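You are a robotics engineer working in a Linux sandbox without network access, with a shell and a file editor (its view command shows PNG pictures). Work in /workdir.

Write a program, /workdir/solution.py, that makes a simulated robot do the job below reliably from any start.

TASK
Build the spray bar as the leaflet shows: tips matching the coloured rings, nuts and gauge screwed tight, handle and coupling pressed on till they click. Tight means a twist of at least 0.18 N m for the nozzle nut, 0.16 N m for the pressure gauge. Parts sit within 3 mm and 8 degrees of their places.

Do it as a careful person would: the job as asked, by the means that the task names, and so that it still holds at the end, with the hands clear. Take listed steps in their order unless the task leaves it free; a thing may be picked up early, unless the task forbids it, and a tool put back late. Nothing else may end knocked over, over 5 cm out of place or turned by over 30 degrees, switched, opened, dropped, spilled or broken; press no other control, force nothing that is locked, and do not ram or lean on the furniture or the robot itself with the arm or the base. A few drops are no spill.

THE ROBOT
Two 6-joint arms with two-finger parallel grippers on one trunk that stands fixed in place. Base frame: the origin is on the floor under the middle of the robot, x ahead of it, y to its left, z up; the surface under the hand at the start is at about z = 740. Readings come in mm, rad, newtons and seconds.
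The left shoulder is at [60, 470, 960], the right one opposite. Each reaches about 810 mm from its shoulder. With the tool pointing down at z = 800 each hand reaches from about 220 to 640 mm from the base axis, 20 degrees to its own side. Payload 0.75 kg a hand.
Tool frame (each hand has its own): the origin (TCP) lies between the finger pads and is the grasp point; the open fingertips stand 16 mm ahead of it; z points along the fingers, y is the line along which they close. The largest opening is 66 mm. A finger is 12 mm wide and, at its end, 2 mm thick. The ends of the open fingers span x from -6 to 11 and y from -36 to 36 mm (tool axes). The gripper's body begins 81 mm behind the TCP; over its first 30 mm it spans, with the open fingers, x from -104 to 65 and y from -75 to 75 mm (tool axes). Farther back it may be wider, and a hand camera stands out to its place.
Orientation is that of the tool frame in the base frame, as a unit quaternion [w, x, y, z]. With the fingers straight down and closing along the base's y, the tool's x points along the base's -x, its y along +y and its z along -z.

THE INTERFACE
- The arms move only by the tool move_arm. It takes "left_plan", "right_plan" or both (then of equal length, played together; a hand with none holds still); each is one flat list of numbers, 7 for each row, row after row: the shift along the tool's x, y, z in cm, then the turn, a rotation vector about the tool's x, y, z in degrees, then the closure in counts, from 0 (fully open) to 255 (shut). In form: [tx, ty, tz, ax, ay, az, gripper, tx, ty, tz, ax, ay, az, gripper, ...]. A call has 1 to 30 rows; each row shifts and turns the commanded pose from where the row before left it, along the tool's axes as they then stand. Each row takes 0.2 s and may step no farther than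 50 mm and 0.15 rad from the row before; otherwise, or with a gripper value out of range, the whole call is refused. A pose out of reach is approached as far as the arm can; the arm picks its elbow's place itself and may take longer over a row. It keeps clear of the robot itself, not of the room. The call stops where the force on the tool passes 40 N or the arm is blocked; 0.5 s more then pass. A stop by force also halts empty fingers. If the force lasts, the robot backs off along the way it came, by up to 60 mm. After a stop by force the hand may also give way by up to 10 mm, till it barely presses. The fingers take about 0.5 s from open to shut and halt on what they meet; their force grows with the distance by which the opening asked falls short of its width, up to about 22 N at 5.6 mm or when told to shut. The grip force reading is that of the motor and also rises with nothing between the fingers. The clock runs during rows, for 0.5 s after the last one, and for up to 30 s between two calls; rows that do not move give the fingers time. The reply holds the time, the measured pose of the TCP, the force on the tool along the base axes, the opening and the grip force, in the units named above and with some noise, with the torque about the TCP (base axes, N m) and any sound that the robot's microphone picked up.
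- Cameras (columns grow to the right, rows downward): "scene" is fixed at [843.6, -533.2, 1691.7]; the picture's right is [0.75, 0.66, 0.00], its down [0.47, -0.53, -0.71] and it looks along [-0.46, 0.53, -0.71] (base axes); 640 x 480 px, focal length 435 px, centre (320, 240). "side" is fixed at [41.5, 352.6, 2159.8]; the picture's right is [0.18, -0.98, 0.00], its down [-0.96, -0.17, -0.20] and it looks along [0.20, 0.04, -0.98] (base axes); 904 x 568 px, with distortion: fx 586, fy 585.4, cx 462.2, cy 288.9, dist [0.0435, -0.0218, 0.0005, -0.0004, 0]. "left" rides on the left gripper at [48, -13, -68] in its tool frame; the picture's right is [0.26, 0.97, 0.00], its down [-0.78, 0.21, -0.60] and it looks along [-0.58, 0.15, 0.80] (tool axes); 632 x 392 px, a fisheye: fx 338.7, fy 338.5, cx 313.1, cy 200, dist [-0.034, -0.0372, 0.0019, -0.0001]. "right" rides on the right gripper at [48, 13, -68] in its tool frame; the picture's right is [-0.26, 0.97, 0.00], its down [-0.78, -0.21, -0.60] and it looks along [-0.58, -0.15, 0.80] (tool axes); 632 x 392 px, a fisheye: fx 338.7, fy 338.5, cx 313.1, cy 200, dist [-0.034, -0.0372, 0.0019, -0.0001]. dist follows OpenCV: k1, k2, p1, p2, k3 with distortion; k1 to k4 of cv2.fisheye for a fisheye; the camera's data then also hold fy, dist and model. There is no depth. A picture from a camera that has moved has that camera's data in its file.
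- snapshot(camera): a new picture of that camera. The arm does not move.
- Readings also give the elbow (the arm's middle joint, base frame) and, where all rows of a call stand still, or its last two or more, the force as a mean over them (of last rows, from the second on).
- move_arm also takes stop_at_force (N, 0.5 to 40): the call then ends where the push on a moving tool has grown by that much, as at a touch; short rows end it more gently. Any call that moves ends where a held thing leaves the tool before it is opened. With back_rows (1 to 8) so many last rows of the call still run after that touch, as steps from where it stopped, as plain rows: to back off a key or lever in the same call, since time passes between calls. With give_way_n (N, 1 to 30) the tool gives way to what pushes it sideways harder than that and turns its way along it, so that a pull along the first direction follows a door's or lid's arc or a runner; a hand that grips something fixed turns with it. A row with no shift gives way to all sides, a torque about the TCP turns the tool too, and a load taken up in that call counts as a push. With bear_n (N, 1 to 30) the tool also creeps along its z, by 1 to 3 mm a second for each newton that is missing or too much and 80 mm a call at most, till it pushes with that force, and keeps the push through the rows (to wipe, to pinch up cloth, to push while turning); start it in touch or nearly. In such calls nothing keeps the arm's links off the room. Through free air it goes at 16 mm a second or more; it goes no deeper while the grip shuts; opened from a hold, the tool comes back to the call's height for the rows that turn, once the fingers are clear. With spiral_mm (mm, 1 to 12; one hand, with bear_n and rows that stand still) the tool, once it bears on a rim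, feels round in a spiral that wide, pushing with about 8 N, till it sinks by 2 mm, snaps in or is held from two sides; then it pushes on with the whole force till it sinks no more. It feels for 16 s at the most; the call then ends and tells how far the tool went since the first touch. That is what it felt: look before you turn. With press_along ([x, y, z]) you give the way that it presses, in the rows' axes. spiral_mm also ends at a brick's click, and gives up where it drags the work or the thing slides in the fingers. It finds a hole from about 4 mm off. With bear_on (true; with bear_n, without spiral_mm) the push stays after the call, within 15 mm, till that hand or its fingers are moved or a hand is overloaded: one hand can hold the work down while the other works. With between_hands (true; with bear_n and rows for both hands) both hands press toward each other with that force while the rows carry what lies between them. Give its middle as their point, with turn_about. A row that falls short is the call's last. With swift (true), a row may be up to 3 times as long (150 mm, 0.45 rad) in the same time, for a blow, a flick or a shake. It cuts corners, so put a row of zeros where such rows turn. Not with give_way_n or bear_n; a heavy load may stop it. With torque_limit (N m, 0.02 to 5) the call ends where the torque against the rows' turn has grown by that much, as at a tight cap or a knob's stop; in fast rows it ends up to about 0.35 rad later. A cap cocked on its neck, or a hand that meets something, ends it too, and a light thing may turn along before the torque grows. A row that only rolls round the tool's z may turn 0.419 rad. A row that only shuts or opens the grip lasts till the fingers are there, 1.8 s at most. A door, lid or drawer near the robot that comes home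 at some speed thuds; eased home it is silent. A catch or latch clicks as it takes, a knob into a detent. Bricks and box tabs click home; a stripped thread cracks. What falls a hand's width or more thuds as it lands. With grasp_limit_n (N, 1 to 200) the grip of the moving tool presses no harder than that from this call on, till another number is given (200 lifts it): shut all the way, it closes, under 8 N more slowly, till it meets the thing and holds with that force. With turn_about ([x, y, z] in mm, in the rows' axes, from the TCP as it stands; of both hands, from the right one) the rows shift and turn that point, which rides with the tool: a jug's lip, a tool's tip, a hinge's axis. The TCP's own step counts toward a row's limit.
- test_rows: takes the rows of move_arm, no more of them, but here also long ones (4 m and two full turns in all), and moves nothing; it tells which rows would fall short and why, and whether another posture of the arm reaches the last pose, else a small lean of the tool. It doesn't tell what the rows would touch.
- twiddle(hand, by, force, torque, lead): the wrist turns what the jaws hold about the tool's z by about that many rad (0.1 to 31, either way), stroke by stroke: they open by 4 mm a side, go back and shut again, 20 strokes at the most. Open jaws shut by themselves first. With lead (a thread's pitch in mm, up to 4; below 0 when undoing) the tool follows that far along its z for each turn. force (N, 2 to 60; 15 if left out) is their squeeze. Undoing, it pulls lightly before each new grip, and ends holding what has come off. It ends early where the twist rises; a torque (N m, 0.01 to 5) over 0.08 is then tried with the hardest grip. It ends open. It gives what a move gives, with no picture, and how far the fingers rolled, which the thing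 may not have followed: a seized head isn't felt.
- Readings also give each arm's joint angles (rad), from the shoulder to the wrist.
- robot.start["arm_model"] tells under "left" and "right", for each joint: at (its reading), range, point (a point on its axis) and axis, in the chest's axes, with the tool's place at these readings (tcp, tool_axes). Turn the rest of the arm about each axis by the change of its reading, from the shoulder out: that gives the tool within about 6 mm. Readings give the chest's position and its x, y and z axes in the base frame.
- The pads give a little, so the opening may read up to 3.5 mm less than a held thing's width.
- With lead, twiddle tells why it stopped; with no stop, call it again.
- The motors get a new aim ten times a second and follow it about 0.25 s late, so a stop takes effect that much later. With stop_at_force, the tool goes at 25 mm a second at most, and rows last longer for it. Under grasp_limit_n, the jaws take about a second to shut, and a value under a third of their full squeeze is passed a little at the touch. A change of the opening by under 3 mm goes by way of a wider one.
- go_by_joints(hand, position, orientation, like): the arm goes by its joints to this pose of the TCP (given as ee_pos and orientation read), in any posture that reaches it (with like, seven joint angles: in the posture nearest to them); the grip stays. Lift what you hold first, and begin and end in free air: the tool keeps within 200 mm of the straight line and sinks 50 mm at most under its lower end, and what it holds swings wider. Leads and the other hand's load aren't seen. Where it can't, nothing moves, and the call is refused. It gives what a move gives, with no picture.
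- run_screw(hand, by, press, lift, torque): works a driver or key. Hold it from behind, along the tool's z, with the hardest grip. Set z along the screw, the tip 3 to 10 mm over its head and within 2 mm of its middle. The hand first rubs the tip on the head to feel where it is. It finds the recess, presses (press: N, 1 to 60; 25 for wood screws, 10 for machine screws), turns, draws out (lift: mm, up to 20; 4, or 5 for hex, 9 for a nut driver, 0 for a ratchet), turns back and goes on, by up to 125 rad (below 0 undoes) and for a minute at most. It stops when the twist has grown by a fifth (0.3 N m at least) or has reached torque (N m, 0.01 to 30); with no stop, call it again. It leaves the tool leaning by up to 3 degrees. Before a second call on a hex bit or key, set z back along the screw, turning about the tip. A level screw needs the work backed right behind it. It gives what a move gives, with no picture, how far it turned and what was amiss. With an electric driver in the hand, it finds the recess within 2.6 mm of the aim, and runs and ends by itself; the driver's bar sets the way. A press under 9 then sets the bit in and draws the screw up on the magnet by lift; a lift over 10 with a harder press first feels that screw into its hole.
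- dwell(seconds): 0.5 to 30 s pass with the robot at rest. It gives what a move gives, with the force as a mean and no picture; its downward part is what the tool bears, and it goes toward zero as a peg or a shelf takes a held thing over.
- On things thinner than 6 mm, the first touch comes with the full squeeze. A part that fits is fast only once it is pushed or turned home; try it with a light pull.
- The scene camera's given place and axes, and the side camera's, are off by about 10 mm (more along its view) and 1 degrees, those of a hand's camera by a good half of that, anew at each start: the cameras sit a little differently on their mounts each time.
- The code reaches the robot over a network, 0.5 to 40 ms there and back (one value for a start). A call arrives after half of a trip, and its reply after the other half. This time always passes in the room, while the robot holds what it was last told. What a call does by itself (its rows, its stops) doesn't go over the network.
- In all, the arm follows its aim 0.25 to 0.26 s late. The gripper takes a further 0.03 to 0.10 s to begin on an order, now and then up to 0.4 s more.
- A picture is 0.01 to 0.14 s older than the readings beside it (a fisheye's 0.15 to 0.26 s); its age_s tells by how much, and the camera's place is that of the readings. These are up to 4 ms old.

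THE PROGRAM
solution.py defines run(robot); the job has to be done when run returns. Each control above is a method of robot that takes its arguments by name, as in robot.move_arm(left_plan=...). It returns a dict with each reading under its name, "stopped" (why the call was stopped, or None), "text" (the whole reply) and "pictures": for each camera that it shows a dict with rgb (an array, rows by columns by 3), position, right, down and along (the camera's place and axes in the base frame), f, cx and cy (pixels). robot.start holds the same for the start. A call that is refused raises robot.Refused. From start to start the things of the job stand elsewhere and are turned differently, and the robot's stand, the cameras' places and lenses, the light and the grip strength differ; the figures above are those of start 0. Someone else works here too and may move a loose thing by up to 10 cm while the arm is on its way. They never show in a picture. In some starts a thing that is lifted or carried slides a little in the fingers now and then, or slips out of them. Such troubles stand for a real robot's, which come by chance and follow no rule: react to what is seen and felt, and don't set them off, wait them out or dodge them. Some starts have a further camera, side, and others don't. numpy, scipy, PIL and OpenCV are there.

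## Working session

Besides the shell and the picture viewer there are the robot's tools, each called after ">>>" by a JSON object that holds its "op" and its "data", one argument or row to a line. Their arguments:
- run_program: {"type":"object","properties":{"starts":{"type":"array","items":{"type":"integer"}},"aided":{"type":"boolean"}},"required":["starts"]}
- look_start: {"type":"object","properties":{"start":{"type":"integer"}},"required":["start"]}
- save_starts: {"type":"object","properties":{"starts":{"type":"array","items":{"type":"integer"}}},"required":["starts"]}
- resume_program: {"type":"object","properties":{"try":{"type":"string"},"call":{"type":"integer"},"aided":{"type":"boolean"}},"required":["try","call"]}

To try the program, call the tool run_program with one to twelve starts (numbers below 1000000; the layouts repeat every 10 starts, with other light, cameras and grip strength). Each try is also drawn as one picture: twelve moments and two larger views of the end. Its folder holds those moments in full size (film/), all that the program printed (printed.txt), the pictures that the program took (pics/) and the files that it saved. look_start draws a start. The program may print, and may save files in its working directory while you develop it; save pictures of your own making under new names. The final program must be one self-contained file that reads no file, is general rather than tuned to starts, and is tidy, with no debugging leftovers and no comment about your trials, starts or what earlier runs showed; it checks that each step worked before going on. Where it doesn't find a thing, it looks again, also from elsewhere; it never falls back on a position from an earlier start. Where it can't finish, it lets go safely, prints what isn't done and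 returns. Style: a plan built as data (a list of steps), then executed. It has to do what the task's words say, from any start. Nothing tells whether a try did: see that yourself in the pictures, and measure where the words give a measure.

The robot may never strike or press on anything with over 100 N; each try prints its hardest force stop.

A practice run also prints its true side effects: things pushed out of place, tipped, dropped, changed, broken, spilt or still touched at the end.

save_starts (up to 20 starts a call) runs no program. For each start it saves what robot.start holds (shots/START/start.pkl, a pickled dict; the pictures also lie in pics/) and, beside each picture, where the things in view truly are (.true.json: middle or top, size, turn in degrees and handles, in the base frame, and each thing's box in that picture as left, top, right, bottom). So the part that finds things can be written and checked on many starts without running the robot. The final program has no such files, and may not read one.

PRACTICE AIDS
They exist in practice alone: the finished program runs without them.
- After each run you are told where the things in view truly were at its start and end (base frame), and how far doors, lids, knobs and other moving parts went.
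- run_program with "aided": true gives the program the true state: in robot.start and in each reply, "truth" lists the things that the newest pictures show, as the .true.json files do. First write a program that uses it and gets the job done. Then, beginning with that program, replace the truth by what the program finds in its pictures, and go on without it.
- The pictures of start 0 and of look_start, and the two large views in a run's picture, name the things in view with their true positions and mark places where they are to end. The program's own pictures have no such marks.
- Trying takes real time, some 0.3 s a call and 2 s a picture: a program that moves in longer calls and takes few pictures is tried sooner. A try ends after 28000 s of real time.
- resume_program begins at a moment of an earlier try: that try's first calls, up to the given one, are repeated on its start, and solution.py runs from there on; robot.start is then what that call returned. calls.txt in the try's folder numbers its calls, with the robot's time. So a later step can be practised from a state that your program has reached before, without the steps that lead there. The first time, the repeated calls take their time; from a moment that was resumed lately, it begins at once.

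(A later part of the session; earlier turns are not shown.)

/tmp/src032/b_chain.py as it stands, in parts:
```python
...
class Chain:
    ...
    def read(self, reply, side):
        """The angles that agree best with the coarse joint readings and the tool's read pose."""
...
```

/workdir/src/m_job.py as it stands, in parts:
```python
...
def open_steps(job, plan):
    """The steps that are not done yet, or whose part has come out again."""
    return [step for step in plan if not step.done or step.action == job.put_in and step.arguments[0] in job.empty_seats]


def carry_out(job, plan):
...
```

```bash
cd /workdir && python - <<'E'
p='src/m_job.py'
s=open(p).read()
old='''    return [step for step in plan if not step.done or step.action == job.put_in and step.arguments[0] in job.empty_seats]
'''
new='''    return [step for step in plan
            if not step.done or step.action == job.put_in and step.arguments[0] in job.empty_seats]
'''
assert old in s
open(p,'w').write(s.replace(old,new))
E
python dev/build.py && cat src/_head.py src/a_geometry.py src/b_chain.py src/c_shapes.py src/d_things.py
```

```text
2096 lines; longest 120
"""Builds the spray bar as the leaflet shows."""

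import functools
import itertools
import math
from collections.abc import Callable
from dataclasses import dataclass, field

import cv2
import numpy as np
from numpy.linalg import inv, norm
from scipy.spatial.transform import Rotation
# ---------------------------------------------------------------- geometry

X, Y, Z = np.eye(3)
DOWN = np.diag([-1.0, 1.0, -1.0])


def unit(v):
    v = np.asarray(v, float)
    return v / (np.linalg.norm(v, axis=-1, keepdims=True) + 1e-12)


def rot(v):
    return Rotation.from_rotvec(np.asarray(v, float)).as_matrix()


def spin(axis, angle):
    """Rotation matrices about one axis, for an angle or an array of angles."""
    k = np.cross(np.eye(3), axis)
    angle = np.asarray(angle, float)[..., None, None]
    return np.eye(3) + np.sin(angle) * k + (1 - np.cos(angle)) * (k @ k)


def nearest_rotation(matrix):
    u, _, v = np.linalg.svd(matrix)
    return u @ v


def angle_between(a, b):
    return np.arccos(np.clip(np.sum(unit(a) * unit(b), -1), -1, 1))


def wrap(angle, period=2 * np.pi):
    return (angle + period / 2) % period - period / 2


def pose(turn=np.eye(3), place=(0, 0, 0)):
    turn, place = np.asarray(turn, float), np.asarray(place, float)
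    frame = np.zeros(np.broadcast_shapes(turn.shape[:-2], place.shape[:-1]) + (4, 4))
    frame[..., :3, :3], frame[..., :3, 3], frame[..., 3, 3] = turn, place, 1
    return frame


def shift(offset):
    return pose(place=offset)


def raised(frame, height):
    return shift(Z * height) @ frame


def apply(frame, points):
    return np.asarray(points, float) @ np.swapaxes(frame[..., :3, :3], -1, -2) + (
        frame[..., None, :3, 3] if frame.ndim > 2 else frame[:3, 3])


def nudged(frame, step):
    """The frame shifted by step[:3] and turned about its own origin by step[3:]."""
    return pose(rot(step[..., 3:]) @ frame[..., :3, :3], frame[..., :3, 3] + step[..., :3])


def gap(a, b):
    """The step that nudges frame b onto frame a."""
    turn = Rotation.from_matrix(a[..., :3, :3] @ np.swapaxes(b[..., :3, :3], -1, -2))
    return np.concatenate([a[..., :3, 3] - b[..., :3, 3], turn.as_rotvec()], -1)


def line(a, b, count):
    """So many frames on the straight way from a to b, without a itself."""
    return nudged(a, np.linspace(0, 1, count + 1)[1:, None] * gap(b, a))


def turned_about(point, turn):
    return pose(turn, point - turn @ point)


def flat_distance(a, b):
    return np.linalg.norm(np.asarray(a)[..., :2] - np.asarray(b)[..., :2], axis=-1)


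def slope(function, x, step=1e-5):
    """A function's value and its derivatives, the latter along the last axis."""
    value = function(x)
    return value, np.stack([function(x + d) - value for d in np.eye(len(x)) * step], -1) / step
# ---------------------------------------------------------------- one arm's joints

class Chain:
    """Kinematics in the angles heading, lift, bend, forearm roll, wrist pitch and tool roll."""

    JOINTS = [0, 1, 3, 4, 5, 6]
    TOOL = spin(Y, -np.pi / 2) @ DOWN

    def __init__(self, start, side):
        model = start["arm_model"][side]
        chest = pose(np.transpose(start["chest axes"]), start["chest position"])
        points = apply(chest, model["point"])[self.JOINTS]
        tool = chest @ pose(nearest_rotation(np.transpose(model["tool_axes"])), model["tcp"])
        self.shoulder = points[1]
        self.upper, self.fore, self.hand = np.linalg.norm(
            [points[2] - points[1], points[4] - points[2], tool[:3, 3] - points[4]], axis=1)
        angles = self.inverse(tool)
        ways = slope(lambda a: gap(self.forward(a), tool), angles)[1][3:].T
        self.sign = np.sign(np.sum(ways * np.array(model["axis"])[self.JOINTS], 1))
        self.zero = angles - self.sign * np.array(model["at"])[self.JOINTS]
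        ends = self.zero[:, None] + self.sign[:, None] * np.array(model["range"])[self.JOINTS]
        self.low, self.high = ends.min(1) + 0.06, ends.max(1) - 0.06
        self.low[[1, 2, 4]] = self.low[1] - 0.03, 0.3, 0.25

    def forward(self, angles):
        heading, lift, bend, roll, pitch, twist = np.moveaxis(angles, -1, 0)
        upper = spin(Z, heading) @ spin(Y, -lift)
        fore = upper @ spin(Y, bend)
        hand = fore @ spin(X, roll) @ spin(Y, pitch) @ spin(X, twist)
        place = self.upper * upper[..., 0] + self.fore * fore[..., 0] + self.hand * hand[..., 0]
        return pose(hand @ self.TOOL, self.shoulder + place)

    def inverse(self, tool):
        wrist = tool[..., :3, 3] - self.hand * tool[..., :3, 2] - self.shoulder
        span = np.linalg.norm(wrist, axis=-1)
        heading = np.arctan2(wrist[..., 1], wrist[..., 0])
        rise = np.arcsin(wrist[..., 2] / span)
        span = np.minimum(span, 0.995 * (self.upper + self.fore))
        up, down = (np.arccos(np.clip((a * a + span * span - b * b) / (2 * a * span), -1, 1))
                    for a, b in ((self.upper, self.fore), (self.fore, self.upper)))
        hand = spin(Y, rise - down) @ spin(Z, -heading) @ tool[..., :3, :3] @ self.TOOL.T
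        return np.stack([heading, rise + up, up + down,
                         np.arctan2(hand[..., 1, 0], -hand[..., 2, 0]),
                         np.arccos(np.clip(hand[..., 0, 0], -1, 1)),
                         np.arctan2(hand[..., 0, 1], hand[..., 0, 2])], -1)

    def loads(self, angles):
        """How hard the arm's weight bears on shoulder, elbow and wrist; about 1 when stretched out."""
        lift, bend, pitch = angles[..., 1], angles[..., 2], angles[..., 4]
        wrist = np.cos(lift - bend - pitch)
        elbow = np.cos(lift - bend) + 0.3 * wrist
        return np.stack([0.65 * np.cos(lift) + 0.4 * elbow, elbow, wrist], -1)

    def allows(self, angles):
        return np.all((angles > self.low) & (angles < self.high), -1)

    def read(self, reply, side):
        """The angles that agree best with the coarse joint readings and the tool's read pose."""
        angles = self.zero + self.sign * np.array(reply[side + "_joint angles"])[self.JOINTS]
        turn = Rotation.from_quat(np.roll(reply[side + "_orientation"], -1)).as_matrix()
        tool = pose(turn, reply[side + "_ee_pos"])
        noise = np.repeat([0.08, 0.0006], 3)
        miss, rate = slope(lambda a: gap(self.forward(a), tool) / noise, angles)
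        return angles - np.linalg.solve(rate.T @ rate + np.eye(6) / 0.0007 ** 2, rate.T @ miss)
# ---------------------------------------------------------------- shapes

def _rows(width):
    return field(default_factory=lambda: np.zeros((0, width)))


@dataclass(eq=False)
class Shape:
    """Upright round bodies and boxes, with the edges that show on them."""

    edges: np.ndarray = _rows(6)    # point, direction
    drums: np.ndarray = _rows(6)    # x, y, lower radius, lower z, upper radius, upper z
    boxes: list = field(default_factory=list)   # (frame, half sizes)

    def __add__(self, other):
        return Shape(np.vstack([self.edges, other.edges]), np.vstack([self.drums, other.drums]),
                     self.boxes + other.boxes)

    def at(self, x, y, z=0.0):
        return self.turned(shift((x, y, z)))

    def turned(self, frame):
        """The shape after a shift and a turn about the vertical."""
        drums = self.drums + frame[2, 3] * np.array([0, 0, 0, 1, 0, 1])
        drums[:, :2] = self.drums[:, :2] @ frame[:2, :2].T + frame[:2, 3]
        return Shape(np.hstack([apply(frame, self.edges[:, :3]), self.edges[:, 3:] @ frame[:3, :3].T]), drums,
                     [(frame @ box, half) for box, half in self.boxes])

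    def outline(self, eye):
        """The fixed edges and the sides of the round bodies that show from the eye."""
        x, y, r0, z0, r1, z1 = self.drums[self.drums[:, 5] - self.drums[:, 3] > 4].T
        away = np.hypot(eye[0] - x, eye[1] - y)
        radius = r0 + (r1 - r0) * (eye[2] - z0) / (z1 - z0)
        angle = np.arctan2(eye[1] - y, eye[0] - x) + np.outer(
            [1, -1], np.arccos(np.clip(radius / (away + 1e-9), -1, 1)))
        foot, head = (np.stack([x + r * np.cos(angle), y + r * np.sin(angle), z + 0 * angle], -1)
                      for r, z in ((r0, z0), (r1, z1)))
        points = foot + np.linspace(0.15, 0.85, 5)[:, None, None, None] * (head - foot)
        sides = np.concatenate([points, np.broadcast_to(unit(head - foot), points.shape)], -1)
        edges = np.vstack([self.edges, sides.reshape(-1, 6)])
        return edges[~self.covers(eye, edges[:, :3])]

    def skin(self, spacing):
        """Points all over the surface."""
        def spread(low, high):
            return np.linspace(low, high, 2 + int(np.max(np.abs(np.subtract(high, low))) / spacing))

        points = [np.zeros((0, 3))]
        for x, y, r0, z0, r1, z1 in self.drums:
            for radius, z in np.vstack([spread(*ends) for ends in itertools.pairwise(
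                    [(0, z0), (r0, z0), (r1, z1), (0, z1)])]):
                angle = spread(0, 2 * np.pi * radius)[1:] / (radius + 1e-9)
                points.append(np.column_stack([x + radius * np.cos(angle), y + radius * np.sin(angle), z + 0 * angle]))
        for frame, half in self.boxes:
            for axis in range(3):
                sides = [(-size, size) if other == axis else spread(-size, size) for other, size in enumerate(half)]
                points.append(apply(frame, np.stack(np.meshgrid(*sides), -1).reshape(-1, 3)))
        return np.unique(np.vstack(points).round(2), axis=0)

    def points(self):
        return self.skin(3.0)

    def covers(self, eye, points, skin=0.25):
        """Which points lie behind the shape as seen from the eye."""
        way = (points - eye)[:, None] + 1e-9
        x, y, r0, z0, r1, z1 = self.drums.T
        radius = np.minimum(r0, r1) if skin > 0 else (r0 + r1) / 2
        dx, dy = eye[0] - x, eye[1] - y
        square = way[..., 0] ** 2 + way[..., 1] ** 2
        middle = -(dx * way[..., 0] + dy * way[..., 1]) / square
        half = np.sqrt(np.maximum(middle ** 2 - (dx ** 2 + dy ** 2 - (radius - skin) ** 2) / square, 0))
        ends = np.stack([z0 + skin - eye[2], z1 - skin - eye[2]])[:, None] / way[..., 2]
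        hidden = (np.maximum(middle - half, ends.min(0)).clip(0)
                  < np.minimum(middle + half, ends.max(0)).clip(None, 1)).any(1)
        for frame, size in self.boxes:
            start = (eye - frame[:3, 3]) @ frame[:3, :3]
            ends = np.stack([skin - size - start, size - skin - start])[:, None] / (way[:, 0] @ frame[:3, :3])
            hidden |= ends.min(0).max(1).clip(0) < ends.max(0).min(1).clip(None, 1)
        return hidden


def rim(radius, z):
    angle = np.linspace(0, 2 * np.pi, int(8 + 1.3 * radius), endpoint=False)
    cos, sin, nil = np.cos(angle), np.sin(angle), 0 * angle
    return Shape(np.column_stack([radius * cos, radius * sin, nil + z, -sin, cos, nil]))


def drum(radius, bottom, top, upper_radius=None):
    return Shape(drums=np.array([[0, 0, radius, bottom, upper_radius or radius, top]], float))


def tube(radius, bottom, top, bore):
    return drum(radius, bottom, top) + rim(radius, top) + rim(bore, top)


def ridge(a, b, spacing=3.0):
    a, b = np.array(a, float), np.array(b, float)
    count = max(2, int(norm(b - a) / spacing))
    points = a + (np.arange(count)[:, None] + 0.5) / count * (b - a)
    return Shape(np.hstack([points, np.tile(unit(b - a), (count, 1))]))


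def block(middle, size, turn=np.eye(3), edged=True):
    frame, half = pose(turn, middle), np.array(size) / 2
    shape = Shape(boxes=[(frame, half)])
    for a, b in itertools.combinations(np.array(list(itertools.product((-1, 1), repeat=3))), 2):
        if edged and np.sum(a != b) == 1:
            shape += ridge(apply(frame, a * half), apply(frame, b * half))
    return shape
# ---------------------------------------------------------------- the fingers, the bar and its parts

FINGER_EDGES = (ridge((8.7, 0, 16), (-1.1, 0, 16), 2) + ridge((-1.5, 0.1, 15), (-21, 5.45, -39.4), 4)
                + ridge((8.9, 2.44, 15), (16.2, 18.56, -21.7), 3))
FINGER_MIDDLE = np.array([3.0, 4.0, -4.0])
FINGER_HULLS = [
    np.array([(8.7, 0, 16), (-1.1, 0, 16), (8.7, 2, 16), (-1.1, 2, 16), (-23, 6, -45), (-23, 16, -45),
              (17.5, 21.5, -28), (20, 6, -45)]),
    np.array([(x, y, z) for y in (12, 27) for x, z in ((20, -36), (25.3, -40), (27.3, -46.5), (25.3, -53))]
             + [(x, y, z) for y in (7, 26) for x, z in ((-25, -45), (-25, -90), (22, -90))]),
]

PAD = np.array([3.0, 0.0, 16.0])    # midway between the fingertips
HAND = sum([block((x0 / 2 + x1 / 2, 0, z0 / 2 + z1 / 2), (x1 - x0, 2 * y, z1 - z0), edged=False)
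            for x0, x1, y, z0, z1 in [(-20, 20, 76, -111, -73), (-33, 28, 40, -111, -77), (46, 64, 21, -96, -77),
                                      (-65, 28, 15, -135, -111), (20, 46, 14, -94, -85)]],
           block((-86, 0, -118), (43, 44, 24), spin(Y, 0.43), edged=False) + drum(32, -250, -135))

MAT_HEIGHT, TABLE = 748, -8
MAT = np.array([(-239.0, -424.8), (119.4, -424.8), (119.4, 474.2), (-239.0, 474.2)])
HOLDERS = ([(-115, 87 + 52 * i, 11, 12, 6.5) for i in range(5)]
           + [(-115, -35 - 52 * i, 10.3, 8, 5.8) for i in range(5)] + [(65, -325, 11, 14, 6.1)])
BOARD = sum([tube(radius, 0, top, bore).at(x, y) for x, y, radius, top, bore in HOLDERS]
            + [ridge((*a, 0), (*b, 0), 9) for a, b in zip(MAT, np.roll(MAT, 1, 0))], Shape())
LABEL = block((-228.5, 385, -1), (18, 166, 2), edged=False)
STAND = block((152, 0, 849), (40, 1200, 2), edged=False)     # in the base frame; the arms keep clear of it
SHIRTS = block((150, 650, 10), (330, 300, 40), edged=False) + block((430, 650, 50), (240, 340, 120), edged=False)

SHEET = pose(spin(Y, np.radians(30)), (0, 0, TABLE))
EASEL = (block(apply(SHEET, (1, 0, 148.5)), (2, 420, 297), SHEET[:3, :3], edged=False)
         + block((222, 0, 120), (2, 420, 297), SHEET[:3, :3].T, edged=False)
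         + sum([ridge(*apply(SHEET, ends), 8) for ends in
                ([(0, -210, 150), (0, -210, 0)], [(0, -210, 0), (0, 210, 0)], [(0, 210, 0), (0, 210, 150)])], Shape()))

NOZZLES = [-140, -70, 0, 70, 140]
BAR_TOP, RING_TOP, NOZZLE_TOP = 50, 52, 78
PORT, VALVE, INLET = -215, 213, 275
FEET = (-176, 236)
BAR = sum([(rim(17.5, RING_TOP) + rim(11, RING_TOP) + tube(11, RING_TOP, NOZZLE_TOP, 6.8)).at(0, y) for y in NOZZLES]
          + [tube(11, BAR_TOP, 66, 7).at(0, PORT),
             (drum(12, BAR_TOP, 62) + rim(12, BAR_TOP) + block((0, 0, 69), (6, 10, 10))).at(0, VALVE),
             (drum(8, 58, 74) + drum(8, 74, 81, 6.3) + rim(6.3, 81)).at(0, INLET),
             block((0, INLET, 54), (20, 20, 8), edged=False)]
          + [block((0, y, 7), (100, 28, 14), edged=False) for y in FEET],
          block((0, 28.5, 32), (39, 547, 36), edged=False))


def floor(points):
    """The height of the mat or the table under the points."""
    points = np.asarray(points)[..., :2]
    return np.where(np.all((points > MAT[0]) & (points < MAT[2]), -1), 0.0, TABLE)


def wing(side):
    corners = [(8.8, 0.3), (16, 0.5), (25.8, 8.3), (25.8, 21.6), (17.9, 21.6), (8.8, 15.5)]
    return sum([ridge((x, side * a[0], a[1]), (x, side * b[0], b[1]))
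                for x in (-3.1, 3.1) for a, b in zip(corners, corners[1:])]
               + [ridge((-3.1, side * y, z), (3.1, side * y, z)) for y, z in corners[2:5]],
               block((0, side * 21.8, 15), (6.2, 8, 13.3), edged=False)
               + block((0, side * 13.3, 8.5), (6.2, 9, 14.5), edged=False))


@dataclass(eq=False)
class Grip:
    width: float
    beyond: float           # how far the fingertips reach past the point that is gripped
    height: float = 0.0     # of that point in the part's frame
    rise: float = 0.0       # how much higher it lies for fingers at right angles to the axis
    turn: float = 0.0       # about the axis
    leans: tuple = (0, 180)     # the angles in degrees that the fingers may have to the axis
    firm: bool = True       # if not, the part may swing round in the fingers and is only carried so

    def holds(self, opening):
        return -4.5 < opening - self.width < 1.5


@dataclass(eq=False)
class Kind:
    """A kind of loose part. Its frame lies on its axis where it is gripped, so far above its foot."""

    name: str
    shape: Shape
    foot: float
    tone: object        # "white", "dark" or a hue in degrees
    size: float         # the radius of the patch that has this tone
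    rests: tuple        # the tilts in degrees at which it can lie, besides standing
    grips: tuple
    round: bool = True

    def __post_init__(self):
        self.base = norm(self.shape.edges[self.shape.edges[:, 2] < 0.1, :2], axis=1).max()
        self.shape = self.shape.at(0, 0, -self.foot)

    def resting(self, tilt, heading=0.0, place=(0, 0, 0)):
        """Its frames when it rests at a place with this tilt."""
        turn = spin(Y, np.radians(tilt))
        height = -np.min(self.shape.edges[:, :3] @ turn[2])
        return pose(spin(Z, heading) @ turn, place + Z * height)


STRAINER = Kind("strainer", drum(5.5, 0, 24) + rim(5.5, 0) + rim(9.6, 24) + tube(9.5, 24, 32.7, 6.2),
                28.4, "white", 9, (82, 180), (Grip(19, 3.5),))
TIPS = [Kind(colour + " tip", drum(4.6, 0, 6) + rim(4.6, 0) + rim(9.5, 6) + tube(9.5, 6, 8.7, 6.4)
             + drum(6.4, 8.7, 20) + drum(6.4, 20, 22.4, 5) + rim(5, 22.4), 7.4, hue, 9, (105, 180),
             (Grip(12.8, 3.5, 9.5, 2, leans=(0, 85)), Grip(19, 4.5, leans=(45, 180), firm=False)))
        for colour, hue in (("red", 3), ("yellow", 50), ("blue", 215))]
NUT = Kind("nut", rim(15.5, 0) + rim(12, 0) + tube(15.5, 0, 24, 6.8), 12, "dark", 15, (90, 180),
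           (Grip(31, 7), Grip(31, 6, 6)))
GAUGE = Kind("gauge", drum(5.1, 0, 24.8) + rim(5.1, 0) + drum(24.8, 24.8, 44.5) + rim(24.8, 24.8) + rim(23.7, 46.1),
             34, "white", 23, (52, 90, 180), (Grip(50, 9),))
COUPLING = Kind("coupling", drum(14.9, 0, 25) + rim(14.9, 0) + rim(9.5, 0) + rim(14.9, 25) + drum(13.9, 25, 35.6)
                + rim(13.9, 35.6) + rim(6.6, 40.7) + tube(6.6, 40.7, 58, 3.5), 19, 132, 15, (90,), (Grip(30, 6),))
HANDLE = Kind("handle", block((0, 0, 7.75), (15.8, 17.6, 15.5)) + wing(1) + wing(-1),
              9, 23, 11, (90, 180), (Grip(51.6, 3.5, 3), Grip(15.8, 5, turn=np.pi / 2)), round=False)
KINDS = [STRAINER, *TIPS, NUT, GAUGE, COUPLING, HANDLE]
```

```bash
cd /workdir && cat src/e_vision.py src/f_calibration.py
```

```text
# ---------------------------------------------------------------- pictures

class View:
    """A hand camera's picture, with the camera's frame and the pixels that the fingers leave free."""

    def __init__(self, picture, angles, opening):
        self.rgb = np.asarray(picture["rgb"])
        self.image = cv2.GaussianBlur(self.rgb.astype(np.float32), (0, 0), 0.5)
        self.soft = np.sqrt(cv2.GaussianBlur(self.image, (0, 0), 1.8) + 20)
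        self.focal = np.array([picture["f"], picture["fy"]])
        self.centre = np.array([picture["cx"], picture["cy"]])
        self.bend = np.r_[np.array(picture["dist"])[::-1], 1]
        self.angles, self.opening = angles, opening
        self.frame = np.eye(4)
        rows, columns = np.indices(self.rgb.shape[:2])
        self.lens = np.uint8(np.hypot(columns - self.centre[0], rows - self.centre[1]) < 324)
        self.lens[[0, -1]] = self.lens[:, [0, -1]] = 0
        self.free = self.lens

    @property
    def eye(self):
        return self.frame[:3, 3]

    def pixels(self, points, frame=None):
        frame = self.frame if frame is None else frame
        local = (points - frame[:3, 3]) @ frame[:3, :3]
        radius = np.hypot(local[..., 0], local[..., 1]) + 1e-9
        angle = np.minimum(np.arctan2(radius, local[..., 2]), 1.3)
        return local[..., :2] * (angle * np.polyval(self.bend, angle ** 2) / radius)[..., None] \
            * self.focal + self.centre

    def rays(self, pixels):
        flat = (np.asarray(pixels, float) - self.centre) / self.focal
        radius = norm(flat, axis=-1, keepdims=True) + 1e-9
        angle = np.linspace(0, 1.3, 200)
        angle = np.interp(radius, angle * np.polyval(self.bend, angle ** 2), angle)
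        return np.concatenate([flat / radius * np.sin(angle), np.cos(angle)], -1) @ self.frame[:3, :3].T

    def at_height(self, pixels, z):
        rays = self.rays(pixels)
        return self.eye + rays * (z - self.eye[2]) / np.minimum(rays[..., 2:], -0.02)

    def mask_fingers(self, mount):
        self.free = self.lens.copy()
        for side, hull in itertools.product((-1, 1), FINGER_HULLS):
            corners = (hull + Y * self.opening / 2) * [1, side, 1]
            points = corners[:, None] + np.linspace(0, 1, 12)[:, None, None, None] * (corners - corners[:, None])
            pixels = self.pixels(points.reshape(-1, 3), mount)
            cv2.fillConvexPoly(self.free, cv2.convexHull(np.int32(pixels.round())), 0)
        self.free = cv2.erode(self.free, np.ones((5, 5), np.uint8))

    def shows(self, points, others=(), skin=0.0):
        """Which points are in the picture and behind none of the others, each a shape with its frame."""
        clear = sample(self.free, self.pixels(points), cv2.INTER_NEAREST) > 0
        for shape, frame in others:
            back = inv(frame)
            clear[clear] = ~shape.covers(apply(back, self.eye), apply(back, points[clear]), skin)
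        return clear

    def find_edges(self, pixels, normals, reach):
        """How far along each normal the nearest clear edge lies, and how clear it is (0 to 1)."""
        steps = np.arange(-reach - 0.5, reach + 0.51, 0.25)
        across, along = pixels[:, None] + normals[:, None] * steps[:, None], normals[:, None] @ [[0, 1], [-1, 0]]
        strip = sample(self.image, np.array([across - 0.6 * along, across + 0.6 * along]), cv2.INTER_CUBIC).mean(0)
        rise = norm(strip[:, 4:] - strip[:, :-4], axis=2) / np.sqrt(20 + strip[:, 2:-2].mean(2).clip(0))
        before, here, after, steps = rise[:, :-2], rise[:, 1:-1], rise[:, 2:], steps[3:-3]
        peaks = (here >= after) & (here > before)
        best = np.arange(len(pixels)), (here * peaks * np.exp(-(steps / reach) ** 2 / 0.72)).argmax(1)
        lean = 0.5 * (before - after)[best] / ((before - 2 * here + after)[best] - 1e-9)
        return steps[best[1]] + 0.25 * np.clip(lean, -1, 1), np.clip(here[best] - 0.3, 0, 1) * peaks[best]


def sample(image, pixels, how=cv2.INTER_LINEAR, border=cv2.BORDER_CONSTANT):
    if not pixels.size:
        return np.zeros(pixels.shape[:-1] + image.shape[2:])
    grid = np.float32(pixels).reshape(-1, pixels.shape[-2], 2)
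    return cv2.remap(image, grid, None, how, borderMode=border).reshape(pixels.shape[:-1] + image.shape[2:])


@dataclass
class Fit:
    frame: np.ndarray
    score: float = 0.0      # the share of the outline that lies on edges
    seen: float = 0.0       # the share of the outline that is in view
    count: int = 0
    knowledge: np.ndarray = field(default_factory=lambda: np.zeros((6, 6)))


def trust(shift_mm, turn_deg, axes=np.eye(3)):
    """The inverse covariance of a frame that is known to so many mm and degrees along the axes."""
    both = np.kron(np.eye(2), axes)
    return both @ np.diag(np.r_[shift_mm * np.ones(3), np.radians(turn_deg) * np.ones(3)] ** -2.0) @ both.T


def fit_edges(sights, frame, prior, reaches, others=(), expected=None):
    """Moves a frame till, for each (view, shape), the shape's outline lies on the picture's edges."""
    expected = frame if expected is None else expected
    fit = Fit(frame)
    for reach in reaches:
        found, sectors, whole = [], [], 0
        for view, shape in sights:
            edges = shape.outline(apply(inv(frame), view.eye))
            whole += len(edges)
            points = apply(frame, edges[:, :3])
            clear = view.shows(points, others)
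            if clear.sum() < 6:
                continue
            points, ways = points[clear], edges[clear, 3:] @ frame[:3, :3].T
            pixels = view.pixels(points)
            rates = (view.pixels(points + 0.01 * np.eye(3)[:, None]) - pixels) * 100
            normals = unit(np.einsum("nk,kni->ni", ways, rates)) @ [[0, 1], [-1, 0]]
            sectors.append(np.int32(np.arctan2(normals[:, 0], normals[:, 1]) % np.pi * 1.27))
            pull = np.einsum("kni,ni->nk", rates, normals)
            found.append(np.column_stack([pull, np.cross(points - frame[:3, 3], pull),
                                          *view.find_edges(pixels, normals, reach)]))
        if not found:
            return Fit(frame)
        found = np.vstack(found)
        rate, offsets, clearness = found[:, :6], found[:, 6], found[:, 7]
        step, noise = np.zeros(6), max(0.5, 0.25 * reach)
        for _ in range(3):
            weight = clearness / (1 + ((offsets - rate @ step) / (0.3 * reach)) ** 2) / noise ** 2
            knowledge = rate.T * weight @ rate
            step = np.linalg.solve(knowledge + prior, rate.T * weight @ offsets + prior @ gap(expected, frame))
        frame = nudged(frame, step)
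        sectors = np.concatenate(sectors)
        score = np.average(clearness * np.exp(-2 * (offsets - rate @ step) ** 2),
                           weights=1 / (np.bincount(sectors)[sectors] + 0.1 * len(found)))
        fit = Fit(frame, score, len(found) / whole, len(found), knowledge)
    return fit


DRAWS = np.vstack([np.zeros(6), np.random.default_rng(0).normal(size=(4000, 6))])


def scan(view, shape, frame, prior, count, others=(), seeds=6):
    """Draws frames from the prior. Returns them with how well their outlines lie on edges, the best first."""
    edges = shape.outline(apply(inv(frame), view.eye))
    edges = edges[view.shows(apply(frame, edges[:, :3]), others)]
    if len(edges) < 6:
        return frame[None], np.zeros(1)
    edges = edges[::1 + len(edges) // 120]
    spread = np.linalg.cholesky(inv(prior)).T

    def rated(frames):
        pixels, onward = (view.pixels(apply(frames, edges[:, :3] + step * edges[:, 3:])) for step in (0, 0.1))
        normals = unit(onward - pixels) @ [[0, 2], [-2, 0]]
        rise = norm(sample(view.soft, pixels + normals) - sample(view.soft, pixels - normals), axis=2)
        scores = np.mean(np.tanh(rise / 1.5) * sample(view.free, pixels, cv2.INTER_NEAREST), 1)
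        order = np.argsort(-scores)
        return frames[order], scores[order]

    frames = rated(nudged(frame, DRAWS[:count] @ spread))[0][:seeds]
    near = [rated(nudged(best, DRAWS[:20 + count // 10] @ spread * 0.25)) for best in frames]
    near.sort(key=lambda pair: -pair[1][0])
    return np.array([pair[0][0] for pair in near]), np.array([pair[1][0] for pair in near])


def locate(view, shape, frame, prior, others=(), count=400, enough=0.6):
    """Fits a shape near the frame; where that fits badly, from the likeliest other starts too."""
    reaches = (6, 4, 3, 2, 1.5)
    best = fit_edges([(view, shape)], frame, prior, reaches, others)
    if best.score < enough and best.count:
        for start in scan(view, shape, frame, prior, count, others)[0][:4]:
            fit = fit_edges([(view, shape)], start, prior, reaches[1:], others, frame)
            best = max(best, fit, key=lambda fit: fit.score * min(fit.count, 0.8 * best.count))
    return best


def find_mount(views, given):
    """The camera's true frame on the hand, from where the dark fingers show in its pictures."""
    offsets = np.array(list(itertools.product(np.arange(-18, 18.1, 1.5), repeat=3)))
    sights, contrast = [], 0
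    for view, side in itertools.product(views, (-1, 1)):
        view.frame, view.free = pose(given[:3, :3]), view.lens
        mirror = np.array([1, side, 1])
        origin = side * Y * view.opening / 2 - given[:3, 3]
        finger = Shape(FINGER_EDGES.edges * np.tile(mirror, 2)).at(*origin)
        sights.append((view, finger))
        points = finger.edges[:, :3]
        pixels = view.pixels(points)
        normals = unit(view.pixels(points + 0.1 * finger.edges[:, 3:]) - pixels) @ [[0, 1], [-1, 0]]
        normals *= np.sign(np.sum(normals * (pixels - view.pixels(FINGER_MIDDLE * mirror + origin)), 1))[:, None]
        light = np.log(cv2.GaussianBlur(view.image.mean(2), (0, 0), 1.5) + 10)
        pixels = view.pixels(points + offsets[:, None])
        contrast += np.tanh(2 * (sample(light, pixels + 3 * normals) - sample(light, pixels - 3 * normals))).sum(1)
    fit = max((fit_edges(sights, shift(offsets[i]), trust(8, 0.8), (6, 4, 3, 2, 2, 1.5), expected=np.eye(4))
               for i in np.argsort(-contrast)[:4]), key=lambda fit: fit.score)
    return shift(given[:3, 3]) @ inv(fit.frame) @ pose(given[:3, :3]), fit.score


def plane(x_range, y_range, z, step):
    """A grid of points on a level plane."""
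    return np.stack(np.meshgrid(np.arange(*x_range, step), np.arange(*y_range, step), [z], indexing="ij"), -1)[:, :, 0]


def white_rings(view):
    """Where white rings of a holder's size and height lie."""
    grid = plane(view.eye[0] + np.array([-200, 450]), view.eye[1] + np.array([-450, 450]), 10, 1.5)
    light = np.log(sample(view.image.min(2), view.pixels(grid)) + 20)
    radius = 1.5 * np.hypot(*np.mgrid[-12:13, -12:13])
    hole, ring, around = (cv2.filter2D(light, -1, np.float32(band / band.sum())) for band in
                          (radius < 4.5, (radius > 6.5) & (radius < 10.5), (radius > 13) & (radius < 17)))
    strength = np.minimum(ring - hole, ring - around) * view.shows(grid)
    peaks = (strength > 0.1) & (strength == cv2.dilate(strength, np.ones((15, 15))))
    return grid[peaks][np.argsort(-strength[peaks])[:24]]


def find_board(view):
    """The board's frame as this view has it, from the rows of white holders."""
    rings = white_rings(view)
    flat = rings[:, 0] + 1j * rings[:, 1]
    holders = np.array([(x, y, top) for x, y, _, top, _ in HOLDERS])
    pattern = holders[:, 0] + 1j * holders[:, 1]
    guesses = {}
    for (a, b), (i, j) in itertools.product(itertools.permutations(flat, 2), itertools.combinations(pattern, 2)):
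        factor = (b - a) / (j - i)
        if abs(j - i) < 110 and 0.8 < abs(factor) < 1.25 and abs(np.angle(factor)) < 0.8:
            misses = np.abs((a + factor * (pattern - i))[:, None] - flat)
            hits = np.flatnonzero(misses.min(1) < 4 + 0.06 * np.abs(pattern - (i + j) / 2))
            guesses[tuple(hits), tuple(misses.argmin(1)[hits])] = pose(
                spin(Z, np.angle(factor)), ((a - factor * i).real, (a - factor * i).imag, 0))
    best, prior = Fit(np.eye(4)), trust((60, 60, 25), (3, 3, 10))
    for (hits, peaks), frame in sorted(guesses.items(), key=lambda item: -len(item[0][0]))[:6]:
        seen, step = view.pixels(rings[list(peaks)]), np.zeros(6)
        for _ in range(4):
            miss, rate = slope(
                lambda d: (view.pixels(apply(nudged(frame, d), holders[list(hits)])) - seen).ravel(), step)
            step = step - np.linalg.solve(rate.T @ rate + prior, rate.T @ miss + prior @ step)
        fit = locate(view, BOARD + BAR, nudged(frame, step), rate.T @ rate / 9 + prior, count=600, enough=1)
        best = max(best, fit, key=lambda fit: fit.score * min(fit.count, 200))
    return best
# ---------------------------------------------------------------- where a hand truly is

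class Calibration:
    """Learns from pictures of the board where the hand is in the board's frame at given angles."""

    SPREAD = np.r_[30, 30, 8, np.radians([0.8, 0.8, 4]),        # the arm's foot
                   np.radians([0.5, 2, 2, 2, 2, 2]),            # the joints' zeros
                   0.4, 0.4, 0.4, np.radians([0.3, 0.3, 0.3]),  # the camera's seat
                   np.radians([0.4, 0.4, 0.2])]                 # sag under the arm's weight

    def __init__(self, chain, mount):
        self.chain, self.mount = chain, mount
        self.foot = shift(chain.shoulder - Z * MAT_HEIGHT)
        self.errors = np.zeros(len(self.SPREAD))
        self.covariance = np.diag(self.SPREAD ** 2)
        self.sightings = []
        self.tweak = np.eye(4)

    def _parts(self, errors):
        before = nudged(self.foot, errors[:6]) @ shift(-self.chain.shoulder)
        return before, nudged(self.mount, errors[12:18])

    def _offsets(self, angles, errors):
        offsets = errors[6:12] + 0 * angles
        offsets[..., [1, 2, 4]] += errors[18:] * self.chain.loads(angles)
        return offsets

    def _camera(self, angles, errors):
        before, after = self._parts(errors)
        return before @ self.chain.forward(angles + self._offsets(angles, errors)) @ after

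    @property
    def shoulder(self):
        return self.foot[:3, 3] + self.errors[:3]

    @property
    def base(self):
        return self._parts(self.errors)[0]

    def camera(self, angles):
        return self.tweak @ self._camera(angles, self.errors)

    def tool(self, angles):
        return self.camera(angles) @ inv(self.mount)

    def angles(self, tool):
        before, after = self._parts(self.errors)
        angles = self.chain.inverse(inv(self.tweak @ before) @ tool @ self.mount @ inv(after))
        return angles - self._offsets(angles - self._offsets(angles, self.errors), self.errors)

    def _wobble(self, angles):
        """The covariance, about the board's origin, of what the model leaves unexplained."""
        carry = np.eye(6)
        carry[:3, 3:] = np.cross(np.eye(3), self.tool(angles)[:3, 3])
        return carry @ inv(trust(0.25, 0.06)) @ carry.T

    def doubt(self, angles):
        """The covariance of the board's frame as a picture from these angles will show it."""
        back = inv(self._camera(angles, self.errors))
        rate = slope(lambda e: gap(self._camera(angles, e) @ back, np.eye(4)), self.errors)[1]
        return rate @ self.covariance @ rate.T + self._wobble(angles)

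    def learn(self, view, board):
        """Takes in the board's frame as fitted in a view, and makes the model true near that view."""
        if not self.sightings:
            heading = np.arctan2(board.frame[1, 0], board.frame[0, 0])
            self.foot = inv(pose(spin(Z, heading), board.frame[:3, 3] * [1, 1, 0])) @ self.foot
        axes = np.kron(np.eye(2), board.frame[:3, :3])
        own = axes.T @ board.knowledge @ axes + trust(60, 15)
        seen, wobble = inv(view.frame) @ board.frame, self._wobble(view.angles)
        self.sightings.append((view.angles, seen, np.linalg.cholesky(inv(inv(own) + wobble)).T))
        angles, seens, roots = map(np.array, zip(*self.sightings))

        def misses(errors):
            return np.einsum("nij,nj->ni", roots, gap(self._camera(angles, errors) @ seens, np.eye(4)))

        for _ in range(2 if len(angles) > 4 else 5):
            miss, rate = slope(misses, self.errors, 1e-6)
            weight = 1 / (1 + np.sum(miss ** 2, 1) / 40)
            weight /= weight.max()
            self.covariance = inv(np.einsum("n,nij,nik->jk", weight, rate, rate) + np.diag(self.SPREAD ** -2.0))
            self.errors = self.errors - self.covariance @ (
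                np.einsum("n,nij,ni->j", weight, rate, miss) + self.errors / self.SPREAD ** 2)
        rest = gap(self._camera(view.angles, self.errors) @ seen, np.eye(4))
        self.tweak = inv(nudged(np.eye(4), np.linalg.solve(own + inv(wobble), own @ rest)))

    def place(self, view, landmarks, others=()):
        """Gives the view its camera's frame. Tells whether the landmarks were seen in it."""
        self.tweak = np.eye(4)
        view.frame = self.camera(view.angles)
        fit, novice = Fit(np.eye(4)), len(self.sightings) < 3
        if self.sightings:
            prior = inv(2 * self.doubt(view.angles))
            fit = locate(view, landmarks, np.eye(4), prior, others, 2000, 1 if novice else 0.5)
        if novice and fit.score < 0.5:
            fit = find_board(view)
        seen = fit.score >= 0.42 and fit.count >= (150 if novice else 30)
        if seen:
            self.learn(view, fit)
            view.frame = self.camera(view.angles)
        return seen
```

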